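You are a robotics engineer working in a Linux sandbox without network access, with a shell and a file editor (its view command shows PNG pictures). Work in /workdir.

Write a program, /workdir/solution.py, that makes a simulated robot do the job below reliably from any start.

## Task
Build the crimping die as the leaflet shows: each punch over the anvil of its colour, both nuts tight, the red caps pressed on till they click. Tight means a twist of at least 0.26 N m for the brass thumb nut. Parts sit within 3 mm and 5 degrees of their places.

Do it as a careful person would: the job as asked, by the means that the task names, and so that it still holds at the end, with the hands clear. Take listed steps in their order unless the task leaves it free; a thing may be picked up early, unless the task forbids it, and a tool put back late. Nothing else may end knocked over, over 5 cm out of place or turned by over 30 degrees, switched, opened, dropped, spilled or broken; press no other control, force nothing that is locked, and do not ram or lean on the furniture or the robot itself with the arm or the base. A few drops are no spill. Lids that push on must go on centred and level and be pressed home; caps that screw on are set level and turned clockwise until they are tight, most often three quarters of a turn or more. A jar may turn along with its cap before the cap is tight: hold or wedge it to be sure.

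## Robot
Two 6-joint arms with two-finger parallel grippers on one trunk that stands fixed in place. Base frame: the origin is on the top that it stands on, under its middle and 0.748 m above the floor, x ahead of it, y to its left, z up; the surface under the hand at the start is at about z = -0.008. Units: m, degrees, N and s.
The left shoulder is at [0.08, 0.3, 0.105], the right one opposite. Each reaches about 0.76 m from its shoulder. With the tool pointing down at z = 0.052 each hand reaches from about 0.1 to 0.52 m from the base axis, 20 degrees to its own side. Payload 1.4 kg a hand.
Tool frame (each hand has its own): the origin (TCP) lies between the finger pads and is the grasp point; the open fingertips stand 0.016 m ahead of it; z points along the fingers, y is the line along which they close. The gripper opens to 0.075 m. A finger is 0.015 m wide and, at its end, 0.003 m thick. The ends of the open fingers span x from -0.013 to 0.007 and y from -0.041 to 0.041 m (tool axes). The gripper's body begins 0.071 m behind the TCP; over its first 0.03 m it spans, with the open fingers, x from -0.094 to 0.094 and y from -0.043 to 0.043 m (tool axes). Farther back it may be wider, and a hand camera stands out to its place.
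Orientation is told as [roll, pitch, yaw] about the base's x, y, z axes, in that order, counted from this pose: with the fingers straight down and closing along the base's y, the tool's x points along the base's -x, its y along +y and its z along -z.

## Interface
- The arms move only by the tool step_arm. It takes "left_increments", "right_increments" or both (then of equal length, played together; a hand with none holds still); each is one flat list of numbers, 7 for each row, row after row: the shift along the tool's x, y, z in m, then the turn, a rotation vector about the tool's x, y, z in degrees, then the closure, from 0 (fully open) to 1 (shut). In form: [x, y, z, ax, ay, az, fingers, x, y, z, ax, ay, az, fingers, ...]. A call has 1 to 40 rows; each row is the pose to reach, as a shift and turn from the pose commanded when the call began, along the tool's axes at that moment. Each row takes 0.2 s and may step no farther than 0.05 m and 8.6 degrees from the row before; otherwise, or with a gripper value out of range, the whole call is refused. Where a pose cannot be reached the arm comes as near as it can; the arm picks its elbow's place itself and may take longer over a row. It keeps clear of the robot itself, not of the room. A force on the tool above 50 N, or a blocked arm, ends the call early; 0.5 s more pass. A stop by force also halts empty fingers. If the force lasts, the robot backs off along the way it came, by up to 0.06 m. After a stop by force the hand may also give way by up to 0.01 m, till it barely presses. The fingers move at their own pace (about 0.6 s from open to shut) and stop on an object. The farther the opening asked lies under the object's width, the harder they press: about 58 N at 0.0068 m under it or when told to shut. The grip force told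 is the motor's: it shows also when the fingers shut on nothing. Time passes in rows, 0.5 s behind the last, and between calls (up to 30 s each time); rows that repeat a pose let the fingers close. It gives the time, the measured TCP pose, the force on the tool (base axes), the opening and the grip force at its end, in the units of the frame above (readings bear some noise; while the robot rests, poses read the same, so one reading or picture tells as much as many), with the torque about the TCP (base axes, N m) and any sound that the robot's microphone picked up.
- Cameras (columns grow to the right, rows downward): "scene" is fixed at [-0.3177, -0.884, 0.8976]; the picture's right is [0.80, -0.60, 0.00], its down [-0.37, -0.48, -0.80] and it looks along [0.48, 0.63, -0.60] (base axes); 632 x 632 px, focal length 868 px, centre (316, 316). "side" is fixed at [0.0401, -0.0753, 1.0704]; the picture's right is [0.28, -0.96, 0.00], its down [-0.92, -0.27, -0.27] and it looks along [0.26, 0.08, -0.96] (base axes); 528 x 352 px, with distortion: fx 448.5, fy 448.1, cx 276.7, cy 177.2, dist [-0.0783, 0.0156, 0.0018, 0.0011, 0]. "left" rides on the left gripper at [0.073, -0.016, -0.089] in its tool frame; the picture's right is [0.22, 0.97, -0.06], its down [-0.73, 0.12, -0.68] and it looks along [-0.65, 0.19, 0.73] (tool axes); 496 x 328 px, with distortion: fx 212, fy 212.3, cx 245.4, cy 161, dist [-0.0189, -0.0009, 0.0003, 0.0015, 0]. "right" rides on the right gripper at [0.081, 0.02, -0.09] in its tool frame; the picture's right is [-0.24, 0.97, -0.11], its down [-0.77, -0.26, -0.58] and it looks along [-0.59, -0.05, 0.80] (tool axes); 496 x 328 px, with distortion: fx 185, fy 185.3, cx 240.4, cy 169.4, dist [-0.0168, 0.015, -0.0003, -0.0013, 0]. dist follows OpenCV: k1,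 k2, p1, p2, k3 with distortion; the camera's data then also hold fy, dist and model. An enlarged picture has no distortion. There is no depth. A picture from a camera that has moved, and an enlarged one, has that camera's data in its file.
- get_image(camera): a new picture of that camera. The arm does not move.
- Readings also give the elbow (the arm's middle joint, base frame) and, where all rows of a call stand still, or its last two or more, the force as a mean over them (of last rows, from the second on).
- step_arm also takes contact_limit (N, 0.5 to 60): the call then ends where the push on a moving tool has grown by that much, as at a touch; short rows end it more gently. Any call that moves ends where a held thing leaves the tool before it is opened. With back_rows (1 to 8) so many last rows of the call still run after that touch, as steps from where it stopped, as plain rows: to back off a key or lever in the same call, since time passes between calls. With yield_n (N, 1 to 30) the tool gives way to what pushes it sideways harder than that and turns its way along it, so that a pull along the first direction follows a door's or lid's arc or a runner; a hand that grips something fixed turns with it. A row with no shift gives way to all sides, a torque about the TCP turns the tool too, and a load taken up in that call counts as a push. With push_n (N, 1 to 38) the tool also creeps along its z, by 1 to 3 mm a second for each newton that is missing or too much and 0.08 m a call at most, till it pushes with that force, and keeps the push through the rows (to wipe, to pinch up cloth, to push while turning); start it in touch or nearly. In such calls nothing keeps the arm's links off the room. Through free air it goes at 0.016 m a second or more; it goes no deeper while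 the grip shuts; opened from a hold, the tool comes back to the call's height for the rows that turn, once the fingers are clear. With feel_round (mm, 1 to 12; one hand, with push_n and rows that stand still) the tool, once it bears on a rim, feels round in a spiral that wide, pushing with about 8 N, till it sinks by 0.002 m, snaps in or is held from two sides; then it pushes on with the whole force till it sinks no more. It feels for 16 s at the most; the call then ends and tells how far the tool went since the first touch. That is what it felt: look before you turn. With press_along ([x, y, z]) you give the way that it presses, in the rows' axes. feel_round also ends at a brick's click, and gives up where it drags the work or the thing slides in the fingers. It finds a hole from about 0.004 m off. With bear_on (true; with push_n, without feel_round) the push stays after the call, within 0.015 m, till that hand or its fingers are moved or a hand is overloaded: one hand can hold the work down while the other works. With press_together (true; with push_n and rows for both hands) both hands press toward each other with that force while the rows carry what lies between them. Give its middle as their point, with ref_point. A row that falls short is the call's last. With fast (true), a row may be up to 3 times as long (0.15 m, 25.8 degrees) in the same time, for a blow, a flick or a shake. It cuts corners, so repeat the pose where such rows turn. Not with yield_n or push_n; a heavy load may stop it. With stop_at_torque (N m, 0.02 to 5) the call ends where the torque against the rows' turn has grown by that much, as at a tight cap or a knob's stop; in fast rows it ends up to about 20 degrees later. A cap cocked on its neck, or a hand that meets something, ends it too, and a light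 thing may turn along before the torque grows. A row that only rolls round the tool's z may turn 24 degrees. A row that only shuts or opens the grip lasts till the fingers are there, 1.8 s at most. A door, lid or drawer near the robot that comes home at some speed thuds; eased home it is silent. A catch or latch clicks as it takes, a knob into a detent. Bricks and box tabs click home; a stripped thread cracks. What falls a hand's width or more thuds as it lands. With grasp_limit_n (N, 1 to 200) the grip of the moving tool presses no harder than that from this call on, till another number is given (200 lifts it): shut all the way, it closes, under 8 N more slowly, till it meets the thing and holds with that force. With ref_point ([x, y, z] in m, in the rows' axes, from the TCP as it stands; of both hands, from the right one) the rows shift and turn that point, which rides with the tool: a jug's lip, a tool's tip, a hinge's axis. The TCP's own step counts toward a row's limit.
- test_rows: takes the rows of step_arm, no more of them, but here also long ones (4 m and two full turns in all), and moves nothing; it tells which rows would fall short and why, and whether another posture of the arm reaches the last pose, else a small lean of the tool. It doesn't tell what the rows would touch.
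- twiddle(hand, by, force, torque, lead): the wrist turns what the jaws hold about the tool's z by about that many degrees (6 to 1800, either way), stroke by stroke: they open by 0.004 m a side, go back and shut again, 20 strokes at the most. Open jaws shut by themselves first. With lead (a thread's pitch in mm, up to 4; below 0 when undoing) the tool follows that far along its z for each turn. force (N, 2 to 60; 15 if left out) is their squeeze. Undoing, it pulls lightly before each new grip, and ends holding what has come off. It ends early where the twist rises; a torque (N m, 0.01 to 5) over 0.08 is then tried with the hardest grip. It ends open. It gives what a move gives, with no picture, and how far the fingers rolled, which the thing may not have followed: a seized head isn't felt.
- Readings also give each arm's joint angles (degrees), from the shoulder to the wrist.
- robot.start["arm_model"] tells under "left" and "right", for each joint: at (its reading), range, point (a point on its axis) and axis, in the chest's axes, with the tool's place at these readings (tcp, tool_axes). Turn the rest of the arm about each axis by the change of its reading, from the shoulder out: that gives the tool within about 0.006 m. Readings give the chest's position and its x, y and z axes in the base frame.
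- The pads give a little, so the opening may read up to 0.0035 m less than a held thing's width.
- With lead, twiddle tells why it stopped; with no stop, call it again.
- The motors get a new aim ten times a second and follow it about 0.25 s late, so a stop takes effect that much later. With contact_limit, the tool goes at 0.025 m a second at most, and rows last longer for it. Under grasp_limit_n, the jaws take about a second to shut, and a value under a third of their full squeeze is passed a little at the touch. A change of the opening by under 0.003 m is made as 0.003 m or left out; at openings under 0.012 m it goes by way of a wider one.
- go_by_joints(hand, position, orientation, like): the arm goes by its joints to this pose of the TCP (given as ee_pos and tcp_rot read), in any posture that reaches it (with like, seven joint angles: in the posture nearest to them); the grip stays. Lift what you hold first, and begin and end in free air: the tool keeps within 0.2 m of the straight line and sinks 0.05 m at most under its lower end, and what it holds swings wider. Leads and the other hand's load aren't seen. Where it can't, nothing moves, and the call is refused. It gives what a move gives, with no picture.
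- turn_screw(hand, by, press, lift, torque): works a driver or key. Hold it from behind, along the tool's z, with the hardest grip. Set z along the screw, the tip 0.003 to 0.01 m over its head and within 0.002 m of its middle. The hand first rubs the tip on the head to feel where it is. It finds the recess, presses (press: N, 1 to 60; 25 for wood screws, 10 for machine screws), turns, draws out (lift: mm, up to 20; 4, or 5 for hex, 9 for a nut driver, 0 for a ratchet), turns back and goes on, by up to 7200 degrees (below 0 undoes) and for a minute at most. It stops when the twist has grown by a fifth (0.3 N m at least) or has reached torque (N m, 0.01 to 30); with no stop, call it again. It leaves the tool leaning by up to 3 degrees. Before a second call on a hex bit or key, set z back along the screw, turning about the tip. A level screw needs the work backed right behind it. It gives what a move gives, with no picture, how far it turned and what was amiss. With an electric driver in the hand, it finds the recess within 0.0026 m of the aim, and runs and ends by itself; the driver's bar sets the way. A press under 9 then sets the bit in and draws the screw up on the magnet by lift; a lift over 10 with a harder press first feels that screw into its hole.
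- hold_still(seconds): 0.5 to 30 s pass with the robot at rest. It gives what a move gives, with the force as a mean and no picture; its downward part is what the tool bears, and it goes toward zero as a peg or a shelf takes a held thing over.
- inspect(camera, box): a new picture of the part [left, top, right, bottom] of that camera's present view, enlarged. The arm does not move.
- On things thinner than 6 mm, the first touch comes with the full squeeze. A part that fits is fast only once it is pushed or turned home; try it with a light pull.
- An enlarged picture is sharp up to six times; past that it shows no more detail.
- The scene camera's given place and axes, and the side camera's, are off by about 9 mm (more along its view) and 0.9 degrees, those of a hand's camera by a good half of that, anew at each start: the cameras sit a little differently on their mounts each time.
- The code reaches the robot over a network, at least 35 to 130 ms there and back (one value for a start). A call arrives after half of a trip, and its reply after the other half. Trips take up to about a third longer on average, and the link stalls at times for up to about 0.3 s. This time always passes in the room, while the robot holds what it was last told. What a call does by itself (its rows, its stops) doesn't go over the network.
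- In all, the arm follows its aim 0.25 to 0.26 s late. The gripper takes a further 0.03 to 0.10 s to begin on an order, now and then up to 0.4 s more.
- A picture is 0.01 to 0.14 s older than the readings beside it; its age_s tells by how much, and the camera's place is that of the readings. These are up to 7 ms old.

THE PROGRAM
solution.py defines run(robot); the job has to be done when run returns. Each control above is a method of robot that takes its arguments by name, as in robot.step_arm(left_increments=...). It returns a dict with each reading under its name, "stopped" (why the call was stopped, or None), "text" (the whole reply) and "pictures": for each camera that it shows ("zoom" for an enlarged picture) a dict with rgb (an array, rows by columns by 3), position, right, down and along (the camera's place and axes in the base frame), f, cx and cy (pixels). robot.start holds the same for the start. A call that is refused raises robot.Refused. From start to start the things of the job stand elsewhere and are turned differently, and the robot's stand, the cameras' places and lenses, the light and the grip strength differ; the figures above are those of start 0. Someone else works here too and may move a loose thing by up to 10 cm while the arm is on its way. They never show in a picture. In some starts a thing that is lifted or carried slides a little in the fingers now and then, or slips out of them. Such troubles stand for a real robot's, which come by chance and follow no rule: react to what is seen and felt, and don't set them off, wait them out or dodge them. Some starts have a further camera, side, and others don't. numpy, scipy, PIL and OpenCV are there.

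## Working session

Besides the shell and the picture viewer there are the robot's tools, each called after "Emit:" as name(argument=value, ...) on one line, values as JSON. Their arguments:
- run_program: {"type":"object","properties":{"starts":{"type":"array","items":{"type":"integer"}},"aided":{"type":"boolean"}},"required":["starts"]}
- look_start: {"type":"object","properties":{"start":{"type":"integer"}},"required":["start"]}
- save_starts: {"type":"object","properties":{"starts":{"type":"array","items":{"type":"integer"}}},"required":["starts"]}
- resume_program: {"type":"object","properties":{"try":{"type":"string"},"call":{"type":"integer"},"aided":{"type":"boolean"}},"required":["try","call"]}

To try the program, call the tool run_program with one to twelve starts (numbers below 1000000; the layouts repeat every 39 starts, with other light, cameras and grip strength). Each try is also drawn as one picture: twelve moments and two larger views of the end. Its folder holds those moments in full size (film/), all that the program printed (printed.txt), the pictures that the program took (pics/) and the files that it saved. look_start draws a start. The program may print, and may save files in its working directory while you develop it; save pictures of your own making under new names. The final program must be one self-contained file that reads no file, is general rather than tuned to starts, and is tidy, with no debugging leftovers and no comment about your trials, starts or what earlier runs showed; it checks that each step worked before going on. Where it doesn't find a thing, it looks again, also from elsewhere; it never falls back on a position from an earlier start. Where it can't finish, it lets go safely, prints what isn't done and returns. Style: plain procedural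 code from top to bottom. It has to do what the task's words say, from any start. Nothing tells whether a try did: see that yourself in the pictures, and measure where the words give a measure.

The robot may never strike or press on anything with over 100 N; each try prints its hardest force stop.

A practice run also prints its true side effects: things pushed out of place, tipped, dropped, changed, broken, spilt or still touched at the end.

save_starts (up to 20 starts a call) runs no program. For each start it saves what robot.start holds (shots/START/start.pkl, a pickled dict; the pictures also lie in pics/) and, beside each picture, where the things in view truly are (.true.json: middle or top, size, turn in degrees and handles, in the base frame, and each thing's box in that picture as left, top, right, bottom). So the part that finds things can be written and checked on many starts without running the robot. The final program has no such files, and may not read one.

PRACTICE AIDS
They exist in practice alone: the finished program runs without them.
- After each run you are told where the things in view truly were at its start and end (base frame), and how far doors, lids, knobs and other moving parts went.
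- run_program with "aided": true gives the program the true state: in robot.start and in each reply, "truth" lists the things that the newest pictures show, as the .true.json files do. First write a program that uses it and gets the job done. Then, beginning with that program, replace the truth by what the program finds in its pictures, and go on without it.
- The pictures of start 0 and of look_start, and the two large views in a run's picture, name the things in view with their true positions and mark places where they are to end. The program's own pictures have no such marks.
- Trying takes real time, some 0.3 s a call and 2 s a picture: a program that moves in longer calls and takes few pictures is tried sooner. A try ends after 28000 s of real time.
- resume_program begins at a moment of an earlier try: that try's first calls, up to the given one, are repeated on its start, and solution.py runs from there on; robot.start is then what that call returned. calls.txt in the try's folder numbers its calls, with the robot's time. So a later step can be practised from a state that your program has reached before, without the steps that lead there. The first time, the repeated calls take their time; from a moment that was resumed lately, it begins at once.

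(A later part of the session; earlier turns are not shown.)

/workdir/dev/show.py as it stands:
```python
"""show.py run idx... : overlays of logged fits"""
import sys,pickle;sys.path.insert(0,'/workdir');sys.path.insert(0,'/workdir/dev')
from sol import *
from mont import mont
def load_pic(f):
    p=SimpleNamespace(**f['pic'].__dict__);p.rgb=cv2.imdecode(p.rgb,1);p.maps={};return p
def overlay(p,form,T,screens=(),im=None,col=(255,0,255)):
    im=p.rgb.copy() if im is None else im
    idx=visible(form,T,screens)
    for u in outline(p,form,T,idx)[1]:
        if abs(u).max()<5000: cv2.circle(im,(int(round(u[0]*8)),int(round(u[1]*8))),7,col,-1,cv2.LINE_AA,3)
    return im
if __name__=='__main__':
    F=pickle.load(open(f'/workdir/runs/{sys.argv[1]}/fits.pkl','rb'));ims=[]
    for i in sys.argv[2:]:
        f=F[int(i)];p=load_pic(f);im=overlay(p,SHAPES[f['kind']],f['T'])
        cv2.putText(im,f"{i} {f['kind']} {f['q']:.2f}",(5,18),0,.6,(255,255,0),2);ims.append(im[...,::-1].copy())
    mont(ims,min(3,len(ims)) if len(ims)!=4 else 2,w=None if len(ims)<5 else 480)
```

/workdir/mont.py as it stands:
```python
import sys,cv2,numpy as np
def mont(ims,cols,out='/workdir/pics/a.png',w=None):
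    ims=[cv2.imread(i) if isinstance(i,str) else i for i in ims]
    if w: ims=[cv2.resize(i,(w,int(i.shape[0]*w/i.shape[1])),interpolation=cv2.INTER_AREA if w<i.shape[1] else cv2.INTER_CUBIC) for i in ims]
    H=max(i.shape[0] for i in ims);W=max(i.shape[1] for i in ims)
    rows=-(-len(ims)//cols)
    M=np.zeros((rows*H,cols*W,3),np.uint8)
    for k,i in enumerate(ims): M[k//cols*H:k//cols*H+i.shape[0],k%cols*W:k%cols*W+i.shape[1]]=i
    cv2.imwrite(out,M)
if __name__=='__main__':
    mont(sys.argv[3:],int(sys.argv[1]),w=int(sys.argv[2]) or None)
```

```bash
cd /workdir && cat src/f_survey.py src/g_plan.py
```

```text
# ---------------------------------------------------------------- finding things

GREEN, GREY, GLARE, YELLOW, RED, BLUE, COIL, UNSEEN = range(8)
KINDS_BY_HUE = {(GREY,): ("black anvil", "black punch", "collar"), (GREY, GLARE): ("shoe", "guide", "bridge"),
                (YELLOW, GLARE): ("gold anvil", "gold punch", "nut"), (YELLOW,): ("block",),
                (RED,): ("cap",), (BLUE,): ("plate",), (COIL,): ("spring",)}
KIT = [kind for kind in SHAPES if kind != "shoe"] + list(ROUND)
HUES = {kind: hue for hue, kinds in KINDS_BY_HUE.items() for kind in kinds}


def wide_picture(hand):
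    """What the hand camera sees beyond its fingers, pieced together from enlarged pictures."""
    height, width = S.cameras[hand]["rgb"].shape[:2]
    tiles = [take_picture(hand, [left, top, left + 0.375 * width, top + 0.375 * height])
             for top in (0, 0.28 * height) for left in np.linspace(0, 0.625 * width, 3)]
    pic = SimpleNamespace(**vars(tiles[1]))
    first = np.array([-tile.centre * pic.f / tile.f for tile in tiles])
    last = np.array([(tile.size - 1 - tile.centre) * pic.f / tile.f for tile in tiles])
    pic.centre = -np.array([first[::3, 0].max(), first[:3, 1].max()])
    pic.size = ([last[2::3, 0].min(), last[3:, 1].min()] + pic.centre).astype(int)
    total = 0
    for tile in tiles:
        k = pic.f / tile.f
        fade = np.outer(*[np.bartlett(n + 2)[1:-1] for n in tile.size[::-1]]).astype(np.float32)
        laid = cv2.warpAffine(np.dstack([tile.rgb, fade]), np.c_[k * np.eye(2), pic.centre - k * tile.centre],
                              tuple(pic.size.tolist()), flags=cv2.INTER_CUBIC, borderMode=cv2.BORDER_REPLICATE)
        weight = laid[..., 3:] ** 4
        total += np.dstack([laid[..., :3] * weight, weight])
    pic.rgb = np.clip(total[..., :3] / total[..., 3:] + 0.5, 0, 255).astype(np.uint8)
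    return pic


def silhouette(pic, form, T):
    """The pixels that a shape covers when it stands at T in the camera's frame."""
    mask = np.zeros(pic.size[::-1], np.uint8)
    for corners in form.corners:
        u = np.clip(project(pic, apply(T, corners)), -9999, 9999)
        cv2.fillConvexPoly(mask, cv2.convexHull(np.round(u).astype(np.int32)), 1)
    return mask


def morph(mask, operation, size):
    return cv2.morphologyEx(mask.astype(np.uint8), operation, cv2.getStructuringElement(cv2.MORPH_ELLIPSE, (size, size)))


def hues(pic):
    """Each pixel's colour class, with the fingers as the measure of grey. Springs are green but ridged."""
    if "hues" not in pic.maps:
        smooth = cv2.GaussianBlur(pic.rgb.astype(np.float32), (0, 0), 1)
        own = silhouette(pic, *finger_screen(pic)[:2])
        red, green, blue = np.log((smooth + 4) / (np.median(smooth[own > 0], axis=0) + 4)).transpose(2, 0, 1)
        r, b = red - green, blue - green
        bluer = (r < -0.25) & (b > max(np.percentile(np.r_[b[r < -0.25], 0], 25) + 0.12, 0))
        hue = np.select([morph(own, cv2.MORPH_DILATE, 15) > 0, (r > 0.3) & (r > -3 * b), (b < -0.1) & (r - b > 0.27),
                         smooth[..., :2].min(2) > 215, (b > 0.2) & (r < -0.1) | bluer, r < -0.25],
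                        [UNSEEN, RED, YELLOW, GLARE, BLUE, GREEN], GREY)
        ridges = abs(green - cv2.GaussianBlur(green, (0, 0), 3)) > 0.06
        ridges &= morph(hue == GREEN, cv2.MORPH_ERODE, 11) > 0
        hue[(morph(morph(ridges, cv2.MORPH_CLOSE, 17), cv2.MORPH_OPEN, 7) > 0) & (hue == GREEN)] = COIL
        pic.maps["hues"] = hue.astype(np.uint8)
    return pic.maps["hues"]


def crop(pic, point, radius):
    """The part of a picture round a point in its view."""
    P = apply(inv(eye(pic)), point)
    half = radius * pic.f * norm(P) / P[2] ** 2
    low, high = (np.clip(project(pic, P) + g * half, 0, pic.size).astype(int) for g in (-1, 1))
    window = np.s_[low[1]:high[1], low[0]:high[0]]
    return SimpleNamespace(hand=pic.hand, q=pic.q, gap=pic.gap, rgb=pic.rgb[window], f=pic.f,
                           centre=pic.centre - low, size=high - low, maps={"hues": hues(pic)[window]})


ARM_FOOT = shape([box(48, 103, 0, 10), cone(40, 40, 10, 70)], step=50)
MAST_FOOT = shape([cone(61, 61, 0, 45)], step=50)


def patches(pic, kinds, things):
    """Patches on the bench in these kinds' colours that none of the things accounts for."""
    view, found = inv(eye(pic)), []
    feet = np.array([(mount(hand, S.errors[hand]) @ foot(hand))[:2, 3] for hand in SIDE])
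    known = [(ARM_FOOT, flat(*at)) for at in feet] + [(MAST_FOOT, np.eye(4))]
    known += [(SHAPES[thing.kind], pose_of(thing) @ scaled(S.scale)) for thing in things]
    taken = sum(silhouette(pic, form, view @ T) * ((view @ T)[2, 3] > 0.1) for form, T in known)
    free, bench = morph(taken, cv2.MORPH_DILATE, 7) == 0, morph(hues(pic) == GREEN, cv2.MORPH_DILATE, 15)
    for hue in {HUES[kind] for kind in kinds}:
        mask = morph(np.isin(hues(pic), hue) & free, cv2.MORPH_OPEN, 3)
        for contour in cv2.findContours(mask, cv2.RETR_LIST, cv2.CHAIN_APPROX_NONE)[0]:
            u = contour[:, 0]
            if cv2.contourArea(contour, True) < -100 and bench[u[:, 1], u[:, 0]].mean() > 0.5:
                at, sides, angle = cv2.minAreaRect(on_plane(pic, u, 0.02)[:, :2].astype(np.float32) * 1000)
                ray = np.r_[at, 20] / 1000 - eye(pic)[:3, 3]
                found.append(SimpleNamespace(
                    pic=pic, hue=hue, at=np.array(at) / 1000, sides=np.sort(sides) / 1000, ray=ray / ray[2],
                    slant=norm(ray[:2] / ray[2]), yaw=np.radians(angle + 90 * (sides[1] > sides[0]))))
    return [patch for patch in found if patch.slant < 1.3 and inside(pic, project(pic, apply(view, np.r_[patch.at, 0.02])))]


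def on_bench(pose, rest=np.eye(4)):
    pose = pose @ inv(rest)
    return flat(pose[0, 3], pose[1, 3], yaw_of(pose)) @ rest


def upright(thing):
    return thing.rest[2, 2] > 0.99


def lying(rest, millimetres=(5, 5, 1.2), degrees=(0.5, 0.5, 6)):
    """The prior for a thing that rests on the bench so."""
    return lever(rest).T @ within(millimetres, degrees) @ lever(rest)


def guesses(patch, kinds):
    """The few things, each in its best pose, that look most like the patch."""
    pic, options = crop(patch.pic, np.r_[patch.at, 0.02], patch.sides[1] / 2 + 0.03), []
    view = inv(eye(pic))
    per_metre = pic.f / norm(apply(view, np.r_[patch.at, 0.02]))
    for kind in (kind for kind in kinds if HUES[kind] == patch.hue):
        form = SHAPES[kind]
        for rest in rests_of(kind):
            size = np.ptp(apply(rest, np.vstack(form.corners)), axis=0)
            sides = np.sort(size[:2])
            if (patch.sides < 0.6 * sides).any() or (patch.sides > 1.25 * sides + size[2] * patch.slant + 0.008).any():
                continue
            if kind in ROUND and abs(rest[2, 2]) > 0.9:
                turns = [0]
            elif sides[1] > 0.05:
                turns = np.add.outer([0, 180], [-12, -6, 0, 6, 12]).ravel() + 90 * (size[1] > size[0])
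            else:
                turns = range(0, 180 if abs(rest[2, 2]) > 0.9 else 360, 15)
            at = patch.at + patch.ray[:2] * (min(0.75 * size[2], 0.04) - 0.02)
            score, T = max((slide_search(pic, form, view @ flat(*at, patch.yaw + np.radians(a)) @ scaled(S.scale) @ rest,
                                         (0.006 + 0.3 * form.radius) * per_metre, 1 + (form.radius > 0.05),
                                         [finger_screen(pic)]) for a in turns), key=lambda option: option[0])
            options.append((score + 0.05 * (rest[2, 2] == 1), kind, scaled(S.scale) @ rest @ scaled(1 / S.scale), T))
    things = []
    for score, kind, rest, T in sorted(options, key=lambda option: -option[0])[:4]:
        middle = SHAPES[kind].middle
        at = on_plane(pic, project(pic, apply(T, middle)), apply(rest, middle * S.scale)[2])
        if score > 0.15:
            pose = flat(*at[:2], yaw_of(eye(pic) @ T @ inv(rest))) @ rest
            things.append(SimpleNamespace(kind=kind, rest=rest, pose=pose))
    return things


def colour_share(fit, kind):
    mask = silhouette(fit.pic, SHAPES[kind], fit.T) > 0
    seen = hues(fit.pic)[mask]
    return np.isin(seen, HUES[kind]).sum() / max((seen != UNSEEN).sum(), 1)


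def judge(thing, pictures):
    """Refines a guess in the nearest pictures that show its place, and scores it up to 1; 0 if none does.
    Its evidence grows with the length of the edges that it explains."""
    fits, thing.evidence = [], 0.0
    for pic in sorted(pictures, key=lambda pic: norm(eye(pic)[:3, 3] - middle_of(thing))):
        P = apply(inv(eye(pic)), middle_of(thing))
        if len(fits) < 4 and norm(P) < 0.62 and inside(pic, project(pic, P)):
            part = crop(pic, middle_of(thing), SHAPES[thing.kind].radius + 0.016)
            fit = fit_thing(part, thing, 0.007, lying(thing.rest, (5, 5, 8 if thing.kind == "block" else 1.5)))
            if fit.shown > 0.5:
                fit.score = fit.quality * min(1, colour_share(fit, thing.kind) / 0.3)
                fits.append(fit)
    if not fits:
        return 0.0
    fits.sort(key=lambda fit: -fit.score)
    thing.pose = on_bench(fits[0].pose, thing.rest)
    thing.evidence = np.mean([(fit.quality - 0.4) * fit.length for fit in fits[:3]])
    return max(np.mean([fit.score for fit in fits[:3]]), 0.01)


def missing():
    kinds = list(KIT)
    for thing in S.things[1:]:
        kinds.remove(thing.kind)
    return kinds


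def find_things(pictures):
    """Adds the missing things that the pictures show to the known ones."""
    while missing():
        wanted, tried, options = sorted(set(missing())), [], []
        for patch in sorted((p for pic in pictures for p in patches(pic, wanted, S.things)), key=lambda p: p.slant):
            near = [score for hue, at, score in tried if norm(at - patch.at) < 0.02 and (hue == patch.hue or score > 0.8)]
            things = guesses(patch, wanted) if len(near) < 3 and max(near, default=0) <= 0.8 else []
            if things:
                judged = sorted(((judge(thing, pictures), thing) for thing in things), key=lambda option: option[1].evidence)
                options += {thing.kind: (score, thing) for score, thing in judged}.values()
                tried.append((patch.hue, patch.at, max(score for score, _ in judged)))
        count = len(S.things)
        for score, thing in sorted(options, key=lambda option: -option[0] - 0.12 * upright(option[1])):
            gaps = [distance_to(blocks_of(other), middle_of(thing)[None, None], np.zeros(1))[0] for other in S.things]
            apart = min(gaps) > 0.004 and min(gaps[count:], default=1) > 0.025
            if score > (0.5 if upright(thing) or thing.kind == "spring" else 0.6) and thing.kind in missing() and apart:
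                S.things.append(thing)
        if len(S.things) == count:
            break


def bare_bench(pictures, points):
    """Which of these points of the bench top are seen to be bare."""
    count = 0
    for pic in pictures:
        u = project(pic, apply(inv(eye(pic)), points))
        count += inside(pic, u) & (sample((hues(pic) == GREEN).astype(np.float32), u) > 0.5)
    return count > 1


def find_room(pictures, margin):
    """Blocks for the leaflet and the wall behind it, from the notch that it cuts into the bench's far side."""
    x, y = np.meshgrid(np.arange(0.2, 0.8, 0.004), np.arange(-0.8, 0.8, 0.004), indexing="ij")
    bare = bare_bench(pictures, np.dstack([x, y, 0 * x])).astype(np.float32)
    offsets, options = np.dstack([*np.mgrid[-70:71, -70:71], np.zeros((141, 141))]) * 0.004, []
    for yaw in np.radians(np.arange(-30, 31)):
        deep, aside, _ = apply(turn(2, -yaw), offsets).transpose(2, 0, 1)
        for half in np.arange(0.17, 0.245, 0.01):
            outside = np.maximum(-deep, abs(aside) - half)
            notch = (np.tanh(outside / 0.002) * (abs(outside) < 0.025) * (deep < 0.025)).astype(np.float32)
            match = cv2.filter2D(bare - 0.5, -1, notch / abs(notch).sum(), borderType=cv2.BORDER_CONSTANT) * (x > 0.33)
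            options.append((match.max(), flat(x.flat[match.argmax()], y.flat[match.argmax()], yaw), half))
    _, pose, half = max(options, key=lambda option: option[0])
    size = np.array([0.8 * half + margin, half + 0.008 + 4 * margin, 0.1 + margin])
    return [(pose @ turn(1, np.radians(-54)) @ shift(0.8 * half, 0, -0.1), size, 0.0),
            (pose @ shift(0.66), np.array([0.5 + margin, 2, 2]), 0.0)]


def likeliest_pose(pic, kind):
    """The pose in which a large part's outline best meets the picture's edges, tried wherever its colour shows."""
    view, options = inv(eye(pic)), [(0, np.eye(4))]
    pic = crop(pic, apply(eye(pic), np.array([0, 0, 1.0])), 9)
    for x, y in np.mgrid[-0.33:0.34:0.06, -0.33:0.34:0.06].reshape(2, -1).T + eye(pic)[:2, 3]:
        P = apply(view, np.array([[x, y, 0.02]]) + ring(0.035, 0))
        u = project(pic, P).astype(int)
        if inside(pic, u).all() and np.isin(hues(pic)[u[:, 1], u[:, 0]], HUES[kind]).mean() > 0.2:
            options += [slide_search(pic, SHAPES[kind], view @ flat(x, y, yaw) @ scaled(S.scale), 0.035 * pic.f / P[0, 2], 3)
                        for yaw in np.radians(np.arange(0, 180, 9))]
    return on_bench(eye(pic) @ max(options, key=lambda option: option[0])[1])


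def rough_fits(pictures, kind):
    """The fits of a large part in all pictures that show it at the same place, best first."""
    sides = SHAPES[kind].size[1::-1]
    fits = [fit_mark(pic, kind, flat(*patch.at, patch.yaw), 0.025) for pic in pictures for patch in patches(pic, [kind], [])
            if (patch.sides > 0.7 * sides).all() and (patch.sides < 2 * sides).all()]
    if not any(fit.good and fit.quality > 0.75 for fit in fits):
        fits += [fit_mark(pic, kind, likeliest_pose(pic, kind), 0.015) for pic in pictures]
    fits = sorted((fit for fit in fits if fit.good), key=lambda fit: -fit.quality * fit.shown)
    return [fit for fit in fits if norm((fit.pose - fits[0].pose)[:2, 3]) < 0.07]


def sweep(attempt):
    """Wide pictures of all the bench round both arms, from other places at each attempt."""
    pictures, (lift, bend) = [], [(0, 82), (14, 62), (-14, 92)][attempt % 3]
    for hand, side in SIDE.items():
        park(OTHER[hand])
        for facing, swings in ((1, np.arange(-62, 130, 31)), (-1, np.arange(108, -60, -31))):
            for swing in swings + 8 * (attempt % 3):
                if travel(hand, np.radians([swing * side, lift, bend, 85, -14 * facing * side, 112 * facing * side])):
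                    pictures.append(wide_picture(hand))
    return pictures


def survey():
    """Calibrates the arms and finds the shoe, the parts and what stands about. False if that fails."""
    for attempt in range(5):
        S.errors, S.scale, S.things = {hand: np.zeros(len(ERROR_SPREAD)) for hand in SIDE}, 1.0, []
        pictures = sweep(0) + (sweep(attempt) if attempt % 3 == 2 else [])
        S.room = find_room(pictures, 0.04)
        if calibrate(pictures):
            break
    else:
        return False
    S.room, S.things = find_room(pictures, 0), [S.shoe]
    spots = np.mgrid[0.1:0.55:0.02, -0.55:0.56:0.02, 0:1].reshape(3, -1).T
    S.spots = spots[bare_bench(pictures, spots[:, None] + ring(0.06, 0)).mean(1) > 0.8]
    find_things(pictures)
    for attempt in (1, 2):
        if missing():
            find_things(sweep(attempt))
    for thing in S.things[1:]:
        if not upright(thing) and thing.kind != "block":
            search(thing)
    return True


def loose_things():
    return [thing for thing in S.things[1:] if not any(thing is job.thing for job in S.steps)]


def search(thing):
    """Looks anew for a thing and its neighbours: round its last place, then all over the bench."""
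    point, count = middle_of(thing) * [1, 1, 0], len(S.things)
    S.things = [other for other in S.things if other is not thing]
    pictures, near = [], nearer_hand(point)
    for hand in (near, near, near, OTHER[near], near):
        qs = postures_seeing(hand, point, 0.2, 0.4)
        rays = unit((true_tool(hand, qs) @ lens(hand))[:, :3, 3] - point)
        if go_to_see(hand, point, qs[np.argsort(S.random.uniform(0, 0.2, len(qs)) + abs(rays[:, 2] - 0.85))]):
            pictures.append(wide_picture(hand))
        if len(pictures) > 2:
            neighbours = [other for other in loose_things() if norm(middle_of(other) - point) < 0.12]
            gone = [other for other in neighbours if 0 < judge(other, pictures) < 0.45]
            S.things = [other for other in S.things if not any(other is one for one in gone)]
            find_things(pictures)
        if len(S.things) >= count:
            break
    for attempt in (0, 1):
        if len(S.things) < count:
            find_things(sweep(attempt))


# ---------------------------------------------------------------- choosing hand and grip

# For each kind: the height of the fingertips, and the ways across it as (turn in degrees, width).
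GRIPS = {"black anvil": (11.5, [(0, 22), (90, 16)]), "gold anvil": (11.5, [(0, 22), (90, 16)]),
         "black punch": (33, [(0, 22), (90, 16)]), "gold punch": (33, [(0, 22), (90, 16)]),
         "guide": (3.5, [(0, 14), (90, 64)]), "collar": (5, [(90, 26)]), "spring": (14, [(90, 27)]),
         "plate": (3.5, [(0, 40)]), "bridge": (5, [(0, 28)]), "nut": (4, [(90, 24)]), "cap": (3.5, [(90, 24)])}
SPARE_TO_TAKE, SPARE_TO_TURN, SPARE_TO_LEAVE = 0.013, 0.011, 0.006
HOVER, LIFT = 0.012, 0.052
PADS = shift(z=0.009)


def pads_at(point, azimuth, lean):
    """The tool's pose when the middle of its pads is at the point."""
    return shift(*point) @ turn(2, azimuth) @ DOWN @ turn(1, -lean) @ inv(PADS)


def grips_of(kind, skews=(0,)):
    """The ways to hold an upright part: the tool's pose in its frame, as it reaches for it and as it holds it,
    its width, a cost and how it is left to rest. With a skew, one finger reaches so many millimetres deeper."""
    tips, ways = GRIPS[kind]
    grips = []
    for (azimuth, width), lean, skew in product(ways, np.radians([-36, -28, -20, -10, 0, 7, 14, 21, 28, 35, 43]), skews):
        height = max(tips * S.scale, 3 + abs(skew) * (0.5 + 9 / width)) + 7 * np.cos(lean) + 7 * abs(np.sin(lean))
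        tool = pads_at([0, 0, height / 1000], np.radians(azimuth), lean)
        cost = (lean / 0.35) ** 2 + (width > 50) + abs(skew) + 3 * (kind == "nut" and lean != 0)
        grips.append(SimpleNamespace(tool=tool, reach=tool @ PADS @ turn(0, skew / width) @ inv(PADS),
                                     width=width * S.scale / 1000, rest=np.eye(4), cost=cost))
    return grips


def fallen_grips(thing, righting):
    """The ways to hold a part that has fallen over, and to leave it as it lies or turned toward upright."""
    (tips, ways), form, rest, grips = GRIPS[thing.kind], SHAPES[thing.kind], thing.rest, []
    waist = np.maximum(apply(rest, np.array([0, 0, max(tips + 3, 13) * S.scale / 1000])), [-1, -1, 0.0125])
    # A part that lies quite flat has a wide base, and settles on it from a slant.
    swing = righting * (tilt_of(rest) if tilt_of(rest) < np.radians(85) else np.radians(78))
    for azimuth, width in ways:
        for across in np.outer([1, -1], (rest @ turn(2, np.radians(azimuth)))[:3, 1]):
            axis = unit(across * [1, 1, 0]) * np.copysign(1, np.cross(across, rest[:3, 2])[2])
            after = unvec(np.r_[0, 0, 0, axis * swing]) @ rest
            lowest = apply(after, np.vstack(form.corners) * S.scale)[:, 2].min()
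            after = shift(*-apply(after, form.middle * S.scale)[:2], -lowest) @ after
            if abs(across[2]) > 0.2 or apply(after, form.middle)[2] > 0.028:
                continue
            for lean in np.radians([-38, -35, -32, 38, 41, 44] if righting else [-20, 0, 15, 30]):
                tool = inv(rest) @ pads_at(waist, np.arctan2(-across[0], across[1]), lean)
                grips.append(SimpleNamespace(tool=tool, reach=tool, width=width * S.scale / 1000, rest=after,
                                             cost=(lean / 0.35) ** 2))
    return grips


def likenesses(kind, pose):
    """The poses, turned about the upright, in which a part is the same as at this one."""
    n = 1 if abs(pose[2, 2]) < 0.9 else 24 if kind in ROUND else 2
    return pose @ turn(2, np.arange(n) * 2 * np.pi / n)


def descent(hand, tools, rise):
    return joints_for(hand, shift(z=np.r_[np.linspace(rise, 0.015, 4), 0.007, 0])[:, None] @ tools)


def sees_shoe(hand, qs):
    """Whether a corner of the shoe lies well within the camera's view, for each of these postures."""
    data = S.cameras[hand]
    P = apply(inv(true_tool(hand, qs) @ lens(hand)) @ S.shoe.pose, SHAPES["shoe"].corners[0][4:] * S.scale)
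    return (abs(P[..., :2]) * data["f"] < 0.75 * P[..., 2:] * [data["cx"], data["cy"]]).all(-1).any(-1)


def easiest(hand, poses, tool, rise, gap, blocks):
    """The pose of a part to which the tool, so placed on it, comes straight down by rise most easily,
    and how awkward that is; infinite if there is none. A part that is held already gets less margin."""
    qs, slack = descent(hand, poses @ tool, rise), S.held[hand] is not None
    room, cost = joint_room(qs).min(0), np.full(len(poses), np.inf)
    ok = (room > (-1 if slack else 0.5)) & np.all(unbarred(hand, qs, 0.05 if slack else 0.1), 0)
    ok &= (poses[:, 2, 3] < OVER_PARTS) | sees_shoe(hand, qs[0])
    if ok.any():
        gaps = clearance(hand, qs[:, ok].reshape(-1, 6), blocks, min(gap, 0.075)).reshape(len(qs), -1)
        awkward = ((np.maximum(0.012 - gaps, 0) / 0.009) ** 2).sum(0) + (np.maximum(7 - room[ok], 0) / 4) ** 2
        cost[ok] = np.where(gaps.min(0) > (-0.002 if slack else 0.001), awkward + 0.1 * qs[-1, ok, 5] ** 2, np.inf)
    return poses[cost.argmin()], cost.min()


def plan_move(thing, grips, starts, goals, rise=LIFT):
    """The cheapest hand and grip that take the thing at one of the starts and leave it at one of the goals, or None."""
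    blocks = {hand: obstacles(hand, [thing], parked=True) for hand in SIDE}
    for _ in range(40):
        plan, least = None, np.inf
        for grip, hand in product(sorted(grips, key=lambda grip: grip.cost), SIDE):
            if grip.cost >= least:
                break
            taking, leaving = (grip.reach, LIFT, grip.width + SPARE_TO_TAKE), (grip.tool, rise, grip.width + SPARE_TO_LEAVE)
            start, first = easiest(hand, starts, *taking, blocks[hand])
            if grip.cost + first < least:
                goal, second = easiest(hand, goals @ grip.rest, *leaving, blocks[hand])
                if grip.cost + first + second < least:
                    least, ends = grip.cost + first + second, ((start, *taking), (goal, *leaving))
                    plan = SimpleNamespace(thing=thing, hand=hand, grip=grip, start=start, goal=goal, cost=least)
        if plan is None or all(admitted(plan.hand, descent(plan.hand, pose @ tool, by)[:, 0], gap)
                               for pose, tool, by, gap in ends):
            return plan
    return None


def plan_seating(thing, pose, job):
    kind = thing.kind
    return plan_move(thing, grips_of(kind), likenesses(kind, pose), likenesses(kind, seat_of(job)), job.rise)


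def free_spots(thing, near):
    """Places for the thing on the bare bench, each as its likenesses, the roomier and nearer ones first."""
    blocks = robot_blocks() + S.room + [block for other in S.things if other is not thing for block in blocks_of(other)]
    poses = np.vstack([flat(*S.spots.T[:2], yaw) for yaw in np.radians([0] if thing.kind in ROUND else [0, 45, 90, 135])])
    points = SHAPES[thing.kind].points[::20]
    room = distance_to(blocks, apply(poses, points), np.zeros(len(points)), 0.045)
    order = np.argsort(norm(poses[:, :2, 3] - near, axis=1) - 5 * room + S.random.uniform(0, 0.12, len(poses)))
    return [likenesses(thing.kind, pose) for pose in poses[order[room[order] > 0.015][:60]]]


def plan_stopover(thing, job):
    """A move to a place on the bench from where the thing can be brought to its seat, or None."""
    for spot in free_spots(thing, [0.3, 0.25 * (thing.pose + seat_of(job))[1, 3]])[:25]:
        plan = plan_move(thing, grips_of(thing.kind, (0, -2, 2, -4.2, 4.2)), likenesses(thing.kind, thing.pose), spot)
        if plan and plan_seating(thing, plan.goal, job):
            return plan
    return None


def plan_righting(thing):
    """A move that turns a fallen thing toward upright, else one that lays it where that can be done, or None."""
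    starts, spots = likenesses(thing.kind, thing.pose), free_spots(thing, [0.3, 0.5 * thing.pose[1, 3]])
    for spot in spots:
        plan = plan_move(thing, fallen_grips(thing, True), starts, spot)
        if plan:
            return plan
    for spot in spots:
        then = plan_move(thing, fallen_grips(thing, True), spot @ thing.rest, spot)
        plan = then and plan_move(thing, fallen_grips(thing, False), starts, then.start[None] @ inv(thing.rest))
        if plan:
            return plan
    return None
```

```bash
cd /workdir && cat dev/L.sh; dev/L.sh 055_start53 985 1040 170; cat dev/harness.py
```

```text
#!/bin/bash
awk -v a=$2 -v b=$3 '$1>=a && $1<=b' /workdir/runs/$1/log.txt | sed -E 's/ +/ /g' | cut -c1-${4:-130}
985 at [ 0.33 1.96 20.71] lag 0.8 [-0.8, -1.6, -1.6] 0.0235
986 fit#142 nut held q 0.68 shown 0.70 [-0.01 0.58 -0.09 2.11 -0.06 -0.04]
987 fit#143 shoe q 0.91 shown 0.11 [-0.29 0.5 -0.81 -0.05 -0.02 0.02]
987 plate q 0.94 [ 0.24 -0.2 -0.33 0.52 -0. -0.24]
988 fit#144 plate q 0.82 shown 0.16 [ 0.16 0.01 -0.02 0.02 0.04 -0.02]
989 at [-1.09 0.5 7.45] lag -3.7 [2.1, 2.6, 1.2] 0.023
990 at [-0.52 1.24 9.2 ] lag -5.3 [-0.1, -0.8, -0.5] 0.023
991 at [ 1.16 -0.33 9.31] lag 1.9 [0.6, 1.4, 3.1] 0.023
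992 at [0.53 0.18 7.15] lag -0.3 [2.5, 3.6, 4.7] 0.023
993 at [ 0.61 -0.72 7.72] lag 0.3 [2.5, 3.7, 2.9] 0.023
994 at [-0.42 -0.22 7.21] lag -0.2 [1.8, 3.0, 3.2] 0.023
995 at [-0.49 -0.22 7.42] lag -0.0 [2.5, 3.0, 3.0] 0.023
996 at [-0.9 -0.74 7.24] lag -0.2 [2.0, 5.2, 3.4] 0.023
997 at [0.13 0.49 7.4 ] lag -0.0 [2.0, 2.3, 1.7] 0.023
998 at [-0.1 -0.1 7.7] lag 0.3 [2.7, 4.7, 3.8] 0.023
999 at [-0.03 0.77 7.61] lag 0.2 [1.9, 2.9, 3.2] 0.023
1000 at [ 2.01 -0.48 9.23] lag 1.8 [2.4, 3.6, 3.1] 0.023
1001 at [-0.16 1.02 8.75] lag 1.3 [5.1, 8.5, 3.9] 0.0232
1002 at [-0.38 -0.55 7.64] lag 0.2 [2.5, 2.8, 2.5] 0.023
1003 at [0.9 0.79 7.66] lag 0.2 [5.5, 8.7, 5.2] 0.023
1004 at [-0.09 0.46 7.64] lag 0.2 [2.4, 5.0, 3.4] 0.023
1005 at [0.77 0.81 7.24] lag -0.2 [3.1, 2.3, 4.3] 0.023
1006 at [-0.34 -0.8 7.41] lag -0.0 [2.3, 3.6, 3.2] 0.023
1006 FAILED enter
1007 at [0.57 0.67 7.4 ] lag -0.0 [1.0, 0.4, 0.1] 0.023
1010 fit#145 shoe q 0.82 shown 0.15 [ 0.93 0.35 0.21 0.13 0.05 -0.15]
1011 fit#146 nut held q 0.44 shown 0.71 [-0.01 -0.33 -0.34 6.07 0.02 -0.03]
1012 fit#147 nut held q 0.77 shown 0.70 [-0.04 -0.19 -0.34 7.21 0.04 -0. ]
1012 FAILED follow
1012 at [-3.45 1.82 13.97] lag -4.8 [3.8, 5.5, 0.9] 0.0229
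1013 at [-2.26 1.84 10.15] lag -3.8 [1.0, 2.6, -0.8] 0.0229
1014 FAILED hover
1014 FAILED insert
1014 SETDOWN
1021 FAILED looks_bare
1028 FAILED looks_bare
1035 FAILED looks_bare
import pickle, time, os
np.set_printoptions(suppress=True, precision=2, linewidth=170)
DEV = SimpleNamespace(calls=0, fits=[], truth=None, depth=0, job=None, quiet=0, n=0)
class Counted:
    def __init__(self, robot): self.robot = robot; self.start = robot.start; self.Refused = robot.Refused
    def __getattr__(self, name):
        f = getattr(self.robot, name)
        def call(**k):
            try: r = f(**k)
            except self.Refused as e:
                log('REFUSED', name, e); raise
            DEV.calls += 1
            if r.get('truth'): DEV.truth = r['truth']
            extra = [l for l in r['text'].split('\n') if not l.startswith(('left_', 'right_', 'chest', 'time_s', 'left joints', 'right joints', 'every row'))] if name not in ('inspect', 'get_image') else []
            if extra: log('  TEXT', name, ' | '.join(extra)[:400])
            return r
        return call
def log(*a):
    with open('log.txt', 'a') as f: print(DEV.calls, *a, file=f)
def mm(T):
    v = vec(T); return np.r_[v[:3] * 1000, np.degrees(v[3:])]
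def checkpoint(name):
    pickle.dump((DEV.calls, {k: v for k, v in S.__dict__.items() if k != 'robot' and not k.startswith('dbg')}), open(f'ck_{DEV.calls}.pkl', 'wb')); log('CHECKPOINT', name)
def restore(robot, path):
    DEV.calls, d = pickle.load(open(path, 'rb')); S.__dict__.update(d); S.robot = Counted(robot)
def packed(pic, ext='.png'):
    p = SimpleNamespace(**pic.__dict__); p.maps = {}; p.rgb = cv2.imencode(ext, pic.rgb)[1]; return p
def _wrap_fit(f):
    def g(pic, thing, doubt, prior):
        before = pose_of(thing); fit = f(pic, thing, doubt, prior)
        if DEV.quiet: return fit
        held = any(t is thing for t in S.held.values())
        log(f'  fit#{len(DEV.fits)} {thing.kind}{" held" * held} q {fit.quality:.2f} shown {fit.shown:.2f}', mm(inv(before) @ fit.pose))
        DEV.fits.append(dict(pic=packed(pic), kind=thing.kind, T=fit.T, held=held, eye=eye(pic), lens=lens(pic.hand), before=before, scale=S.scale, q=fit.quality,
                             truth=DEV.truth, call=DEV.calls, others=[(t.kind, pose_of(t)) for t in S.things if t is not thing]))
        return fit
    return g
fit_thing = _wrap_fit(fit_thing)
def around(name, before=None, after=None):
    if name not in globals(): return
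    f = globals()[name]
    def g(*a, **k):
        if before: before(*a)
        r = f(*a, **k)
        if after: after(r, *a)
        return r
    globals()[name] = g
for _n in 'travel follow take insert hover enter seated slide_home press_on start_nut tighten run_down draw_tight set_down calibrate sight_die measure_seat measure_held admitted plan_stopover park plan_righting find_way looks_bare'.split():
    around(_n, after=lambda r, *a, n=_n: (r is None or r is False or r is np.False_) and log('  FAILED', n))
def at(hand):
    if S.held[hand] and DEV.job: log('   at', mm(inv(seat_of(DEV.job)) @ pose_of(S.held[hand]))[:3], 'lag %.1f' % (1000 * (tool_now(hand) - tool_aimed(hand))[2, 3]), S.reading[hand + '_ft_force'], opening(hand))
def thing_text(t): return '%s(%d,%d,%d%s)' % (t.kind, *middle_of(t)[:2] * 1000, np.degrees(yaw_of(t.pose @ inv(t.rest))), '' if upright(t) else ' tilt %d' % np.degrees(tilt_of(t.rest)))
def _ft0(pictures): DEV.quiet += 1; DEV.n = len(S.things); S.dbg = []; DEV.pre = pickle.dumps({k: v for k, v in S.__dict__.items() if k != 'robot'})
def _ft1(r, pictures):
    DEV.quiet -= 1; log('FOUND', [thing_text(t) + ' %.2f' % max([s for s, u in S.dbg if u is t], default=0) for t in S.things[DEV.n:]], 'missing', missing())
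    pickle.dump(dict(S=pickle.loads(DEV.pre), pics=[packed(p) for p in pictures]), open(f'wide_{DEV.calls}.pkl', 'wb'))
around('find_things', _ft0, _ft1)
around('fit_plate', lambda *a: setattr(DEV, 'quiet', DEV.quiet + 1), lambda r, *a: (setattr(DEV, 'quiet', DEV.quiet - 1), log('  plate q %.2f' % r.quality, mm(inv(S.shoe.pose @ shift(z=0.072 * S.scale)) @ r.pose))))
around('judge', lambda *a: setattr(DEV, 'quiet', DEV.quiet + 1), lambda *a: setattr(DEV, 'quiet', DEV.quiet - 1))
around('judge', after=lambda r, t, *a: setattr(S, 'dbg', getattr(S, 'dbg', []) + [(r, t)]))
around('through', after=lambda r, hand, *a: at(hand))
for _n in ('slide_home', 'start_nut', 'push'): around(_n, after=lambda r, hand, *a: at(hand))
around('take', lambda p: log('JOB', thing_text(p.thing), p.hand, 'cost %.1f width %.1f lean %.0f' % (p.cost, p.grip.width * 1000, 180 - np.degrees(tilt_of(p.start @ p.grip.reach))), np.degrees(joints_for(p.hand, p.start @ p.grip.reach)).round()),
       lambda r, p: log('  width', opening(p.hand), S.reading[p.hand + '_finger_force']))
def _sp(job): DEV.job = job; checkpoint('before ' + job.kind)
around('set_part', _sp)
around('search', lambda t: log('SEARCH', thing_text(t)))
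around('search_die', lambda *a: log('SEARCH die'), lambda *a: log('  die', thing_text(S.shoe)))
around('set_down', lambda *a: log('SETDOWN'))
around('twist', after=lambda r, hand: log('   twist %.2f %.2f' % (r, S.reading[hand + '_ft_torque'][2]), opening(hand)))
around('draw_tight', lambda h, s, w: log('DRAW', h, len(s), 'lean %.0f' % (180 - np.degrees(tilt_of(s[0])))))
around('sight_mark', after=lambda r, hand, rolls: log('  views', hand, [round(float(f.quality), 2) for f in r]))
around('calibrate_on', after=lambda r, mark, *a: log('CAL', mark.kind, r and len(r), r and mm(mark.pose), round(S.scale, 3), S.sightings and np.round(adjust()).astype(int)))
def dump_fits(): pickle.dump(DEV.fits, open('fits.pkl', 'wb'))
_run = run
def run(robot):
    t0 = time.time()
    try: _run(Counted(robot))
    finally: dump_fits(); log('END', S.done, round(time.time() - t0), round(time.process_time()), round(S.reading['time_s']))
```

```bash
cd /workdir && ls runs/055_start53/pics | awk -F_ '$1>0' | sed -n '1,3p'; ls runs/055_start53/pics | wc -l; sed -n '1005,1040p' runs/055_start53/calls.txt | cut -c1-150; ls runs/055_start53/film; cat dev/offl.py; tail -30 runs/055_start53/printed.txt | cut -c1-300
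```

```text
009_zoom.json
009_zoom.png
010_zoom.json
1908
1005 1091.6 s step_arm
1006 1093.4 s step_arm
1007 1094.1 s step_arm
1008 1095.3 s step_arm
1009 1096.7 s step_arm
1010 1096.8 s inspect
1011 1096.9 s inspect
1012 1096.9 s inspect
1013 1097.9 s step_arm
1014 1098.7 s step_arm
1015 1100.5 s step_arm
1016 1100.6 s inspect
1017 1100.6 s inspect
1018 1100.7 s inspect
1019 1100.7 s inspect
1020 1100.8 s inspect
1021 1100.8 s inspect
1022 1102.5 s step_arm
1023 1102.6 s inspect
1024 1102.7 s inspect
1025 1102.7 s inspect
1026 1102.8 s inspect
1027 1102.8 s inspect
1028 1102.9 s inspect
1029 1104.3 s step_arm
1030 1104.3 s inspect
1031 1104.4 s inspect
1032 1104.5 s inspect
1033 1104.5 s inspect
1034 1104.6 s inspect
1035 1104.6 s inspect
1036 1106.0 s step_arm
1037 1106.1 s inspect
1038 1106.1 s inspect
1039 1106.2 s inspect
1040 1106.2 s inspect
00_0s.png
01_35s.png
02_86s.png
03_137s.png
04_215s.png
05_342s.png
06_471s.png
07_723s.png
08_849s.png
09_1003s.png
10_1237s.png
11_1384s.png
import sys,pickle,glob;sys.path[:0]=['/workdir','/workdir/dev']
from sol import *
from show import load_pic,overlay
from mont import mont
np.set_printoptions(suppress=True,precision=2,linewidth=170)
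def mm(T):
    v = vec(T); return np.r_[v[:3] * 1000, np.degrees(v[3:])]
def fits(run): return pickle.load(open(f'/workdir/runs/{run}/fits.pkl','rb'))
def state(run,n=None):
    f=f'/workdir/runs/{run}/ck_{n}.pkl' if n else max(glob.glob(f'/workdir/runs/{run}/ck_*.pkl'),key=lambda s:int(s.split('_')[-1][:-4]))
    S.__dict__.update(pickle.load(open(f,'rb'))[1])
def screens(f):
    sc=[(fingers(round(f['pic'].gap*2000)/2),inv(f['lens']),0.0008)]
    c=apply(f['T'],SHAPES[f['kind']].middle)
    for k,P in f['others']:
        T=inv(f['eye'])@P@scaled(f['scale']);a=apply(T,SHAPES[k].middle)
        if norm(unit(a)-unit(c))<SHAPES[k].radius/norm(a)+SHAPES[f['kind']].radius/norm(c): sc.append((SHAPES[k],T,0.0006))
    return sc
def resid_pic(f,k=2,gain=15):
    p=load_pic(f);form=SHAPES[f['kind']];idx=visible(form,f['T'],screens(f));P,u,n,l=outline(p,form,f['T'],idx);o,w=edge_offsets(p,u,n,2.5)
    im=cv2.resize(p.rgb,None,fx=k,fy=k,interpolation=cv2.INTER_CUBIC)[...,::-1].copy()
    for a,b,c,d in zip(u,n,o,w):
        if inside(p,a): A=(a+.5)*k-.5;cv2.line(im,tuple(A.round().astype(int).tolist()),tuple((A+b*c*gain).round().astype(int).tolist()),(255,0,255) if d>.5 else (0,255,255),1)
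    return im
Not done: nut, cap, cap
```

```bash
cd /workdir && ls runs/055_start53/pics | grep png | awk -F_ '$1>=1005 && $1<=1050' | tr '\n' ' '; cat dev/mont.py; cd dev; python3 - <<'E'
from offl import *
fs=sorted(glob.glob('/workdir/runs/055_start53/pics/*.png'),key=lambda s:int(s.split('/')[-1].split('_')[0]))
d={int(s.split('/')[-1].split('_')[0]):s for s in fs}
ks=[k for k in d if 1008<=k<=1030]
print(ks)
mont([cv2.imread(d[k]) for k in ks[:15]],3,w=420)
E
```

```text
1026_zoom.png 1028_zoom.png 1034_zoom.png 1038_zoom.png 1039_zoom.png 1041_zoom.png 1042_zoom.png 1043_zoom.png [1026, 1028]cat: dev/mont.py: No such file or directory
```

```bash
cd /workdir && cat mont.py show.py | head -50; ls runs/055_start53/*.pkl | tr '\n' ' '; dev/L.sh 055_start53 1160 1400 200 | grep -v "fit#" | head -40
```

```text
import sys,cv2,numpy as np
def mont(ims,cols,out='/workdir/pics/a.png',w=None):
    ims=[cv2.imread(i) if isinstance(i,str) else i for i in ims]
    if w: ims=[cv2.resize(i,(w,int(i.shape[0]*w/i.shape[1])),interpolation=cv2.INTER_AREA if w<i.shape[1] else cv2.INTER_CUBIC) for i in ims]
    H=max(i.shape[0] for i in ims);W=max(i.shape[1] for i in ims)
    rows=-(-len(ims)//cols)
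    M=np.zeros((rows*H,cols*W,3),np.uint8)
    for k,i in enumerate(ims): M[k//cols*H:k//cols*H+i.shape[0],k%cols*W:k%cols*W+i.shape[1]]=i
    cv2.imwrite(out,M)
if __name__=='__main__':
    mont(sys.argv[3:],int(sys.argv[1]),w=int(sys.argv[2]) or None)
runs/055_start53/ck_243.pkl runs/055_start53/ck_268.pkl runs/055_start53/ck_294.pkl runs/055_start53/ck_320.pkl runs/055_start53/ck_352.pkl runs/055_start53/ck_384.pkl runs/055_start53/ck_416.pkl runs/055_start53/ck_446.pkl runs/055_start53/ck_473.pkl runs/055_start53/ck_632.pkl runs/055_start53/ck_825.pkl runs/055_start53/ck_853.pkl runs/055_start53/ck_969.pkl runs/055_start53/fits.pkl runs/055_start53/wide_1196.pkl runs/055_start53/wide_1204.pkl runs/055_start53/wide_1212.pkl runs/055_start53/wide_1398.pkl runs/055_start53/wide_1586.pkl runs/055_start53/wide_243.pkl runs/055_start53/wide_510.pkl runs/055_start53/wide_558.pkl runs/055_start53/wide_605.pkl runs/055_start53/wide_672.pkl runs/055_start53/wide_719.pkl runs/055_start53/wide_750.pkl runs/055_start53/wide_797.pkl 1161 FAILED looks_bare
1168 FAILED looks_bare
1169 TEXT step_arm stopped in row 5 (right hand): the held thing left the tool; the commanded pose is now the measured one
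1170 FAILED travel
1170 FAILED set_down
1173 SEARCH nut(220,34,-20)
1196 FOUND [] missing ['nut']
1204 FOUND [] missing ['nut']
1212 FOUND [] missing ['nut']
1398 FOUND [] missing ['nut']cat: show.py: No such file or directory
```

```bash
cd /workdir && python3 mont.py 4 380 runs/055_start53/pics/{1026,1028,1034,1038,1039,1041,1042,1043}_zoom.png
```

```text
(no output)
```

View /workdir/pics/a.png

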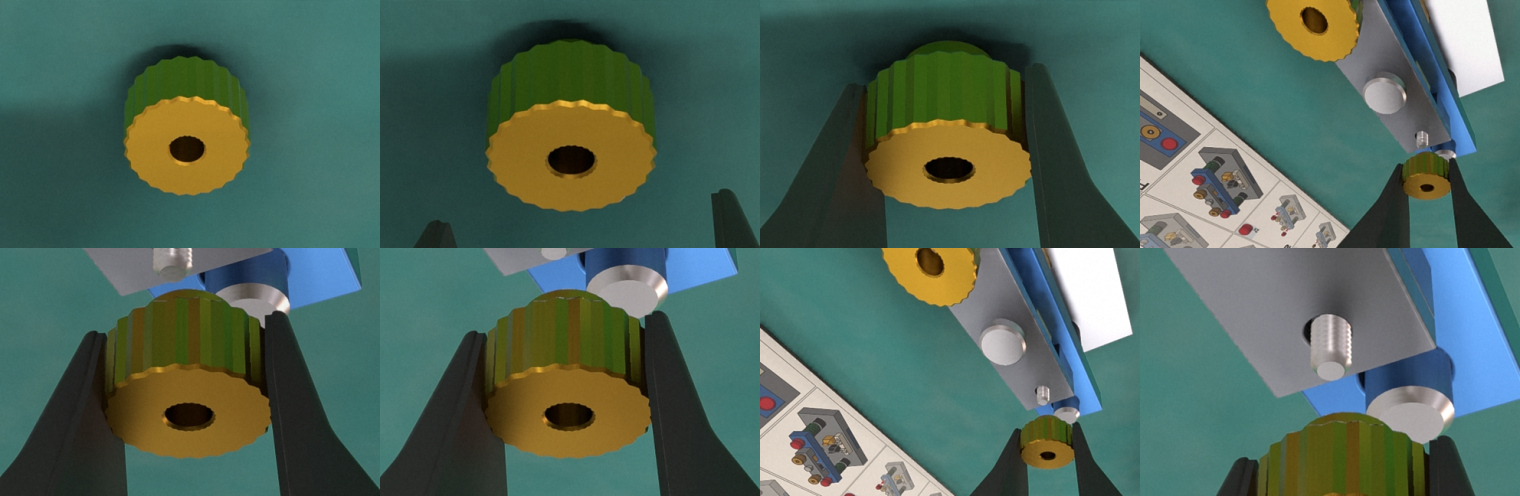

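```bash
cd /workdir && F=$(ls runs/055_start53/pics | grep png | sort -n | awk -F_ '$1>1043' | head -16 | sed 's#^#runs/055_start53/pics/#'); echo $F | tr ' ' '\n' | xargs -n1 basename | tr '\n' ' '; python3 mont.py 4 380 $F
```

```text
1065_zoom.png 1066_zoom.png 1067_zoom.png 1071_zoom.png 1072_zoom.png 1073_zoom.png 1074_zoom.png 1075_zoom.png 1076_zoom.png 1078_zoom.png 1079_zoom.png 1080_zoom.png 1081_zoom.png 1082_zoom.png 1083_zoom.png 1085_zoom.png 
```

View /workdir/pics/a.png

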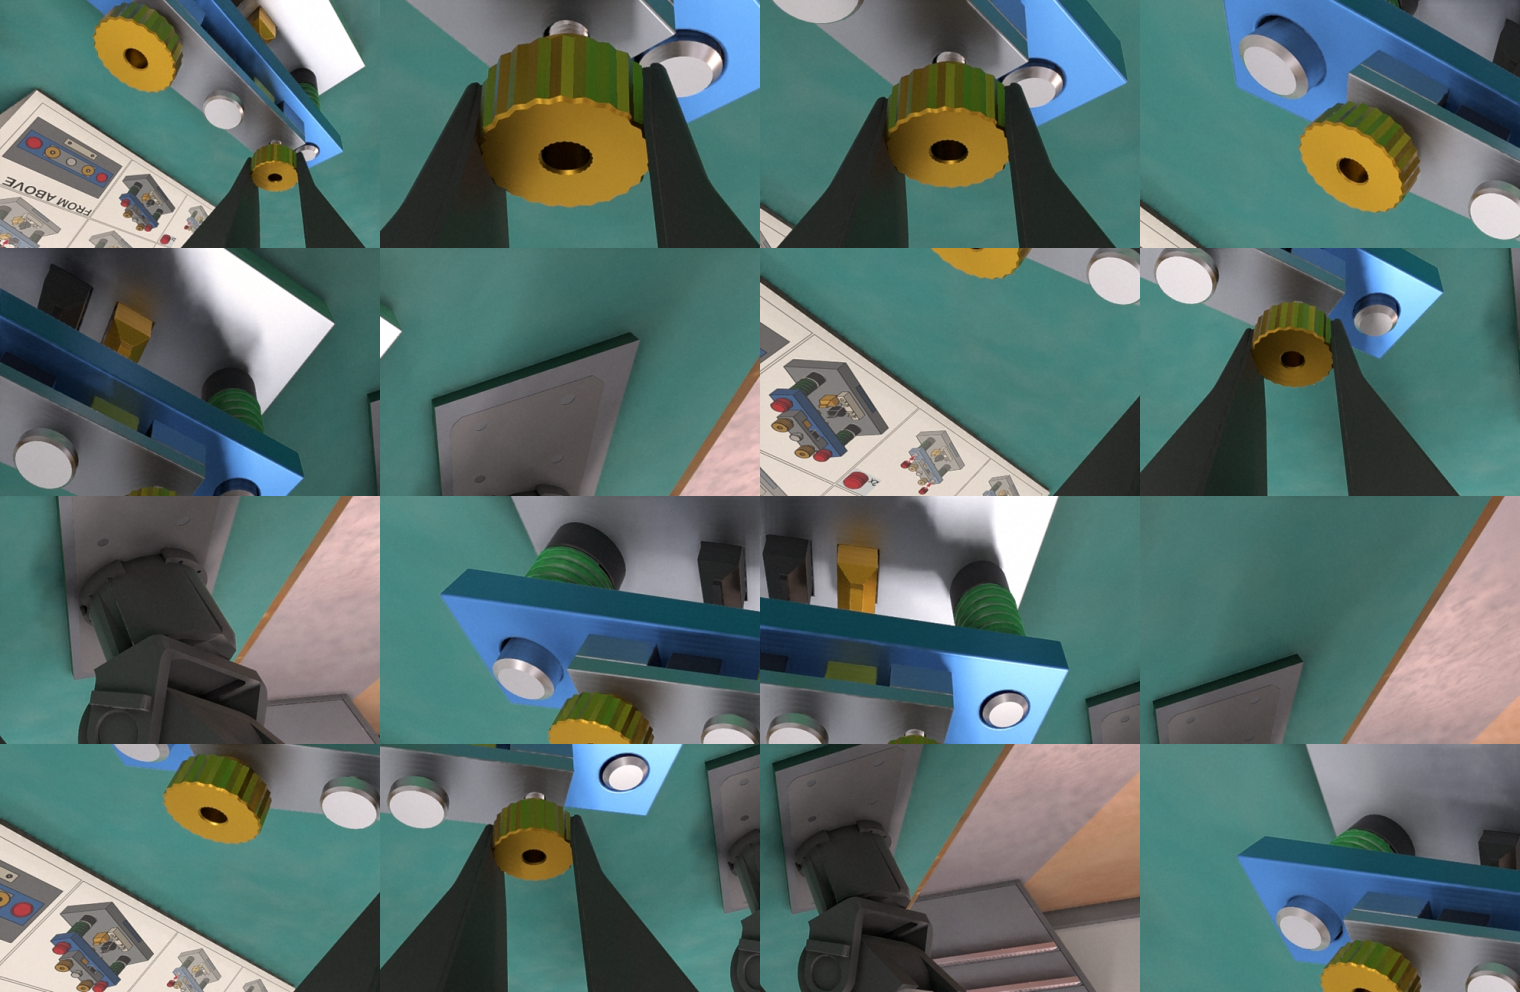

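```bash
cd /workdir && cat dev/nuts.py; python3 dev/nuts.py nut 050 051 052 053 054 055 | cut -c1-170 | tail -90
```

```text
import sys,glob,re
for d in sorted(sum([glob.glob(f'/workdir/runs/{a}*') for a in sys.argv[2:]],[])):
    L=open(d+'/log.txt').read().split('\n');on=False
    for l in L:
        if ' JOB ' in l: on=sys.argv[1] in l;at=[];lean=re.search(r'lean (\d+)',l)[1]
        if on and '    at ' in l:
            v=[float(x) for x in re.findall(r'-?\d+\.?\d*(?:e-?\d+)?',l.split(' at ')[1])];at.append('(%.1f,%.1f) %.1f/%.1f'%tuple(v[:4]))
        if on and at and re.search(r'fit#\d+ (\w+ )?'+sys.argv[1]+' q',l):
            print(d[-11:].split('_')[-1][5:],'l'+lean,' '.join(at[3:]),'|',re.sub(r'\s+',' ',l.split(' q ')[1]));on=FalseTraceback (most recent call last):
  File "/workdir/dev/nuts.py", line 3, in <module>
    L=open(d+'/log.txt').read().split('\n');on=False
      ~~~~^^^^^^^^^^^^^^
FileNotFoundError: [Errno 2] No such file or directory: '/workdir/runs/050_start23/log.txt'
```

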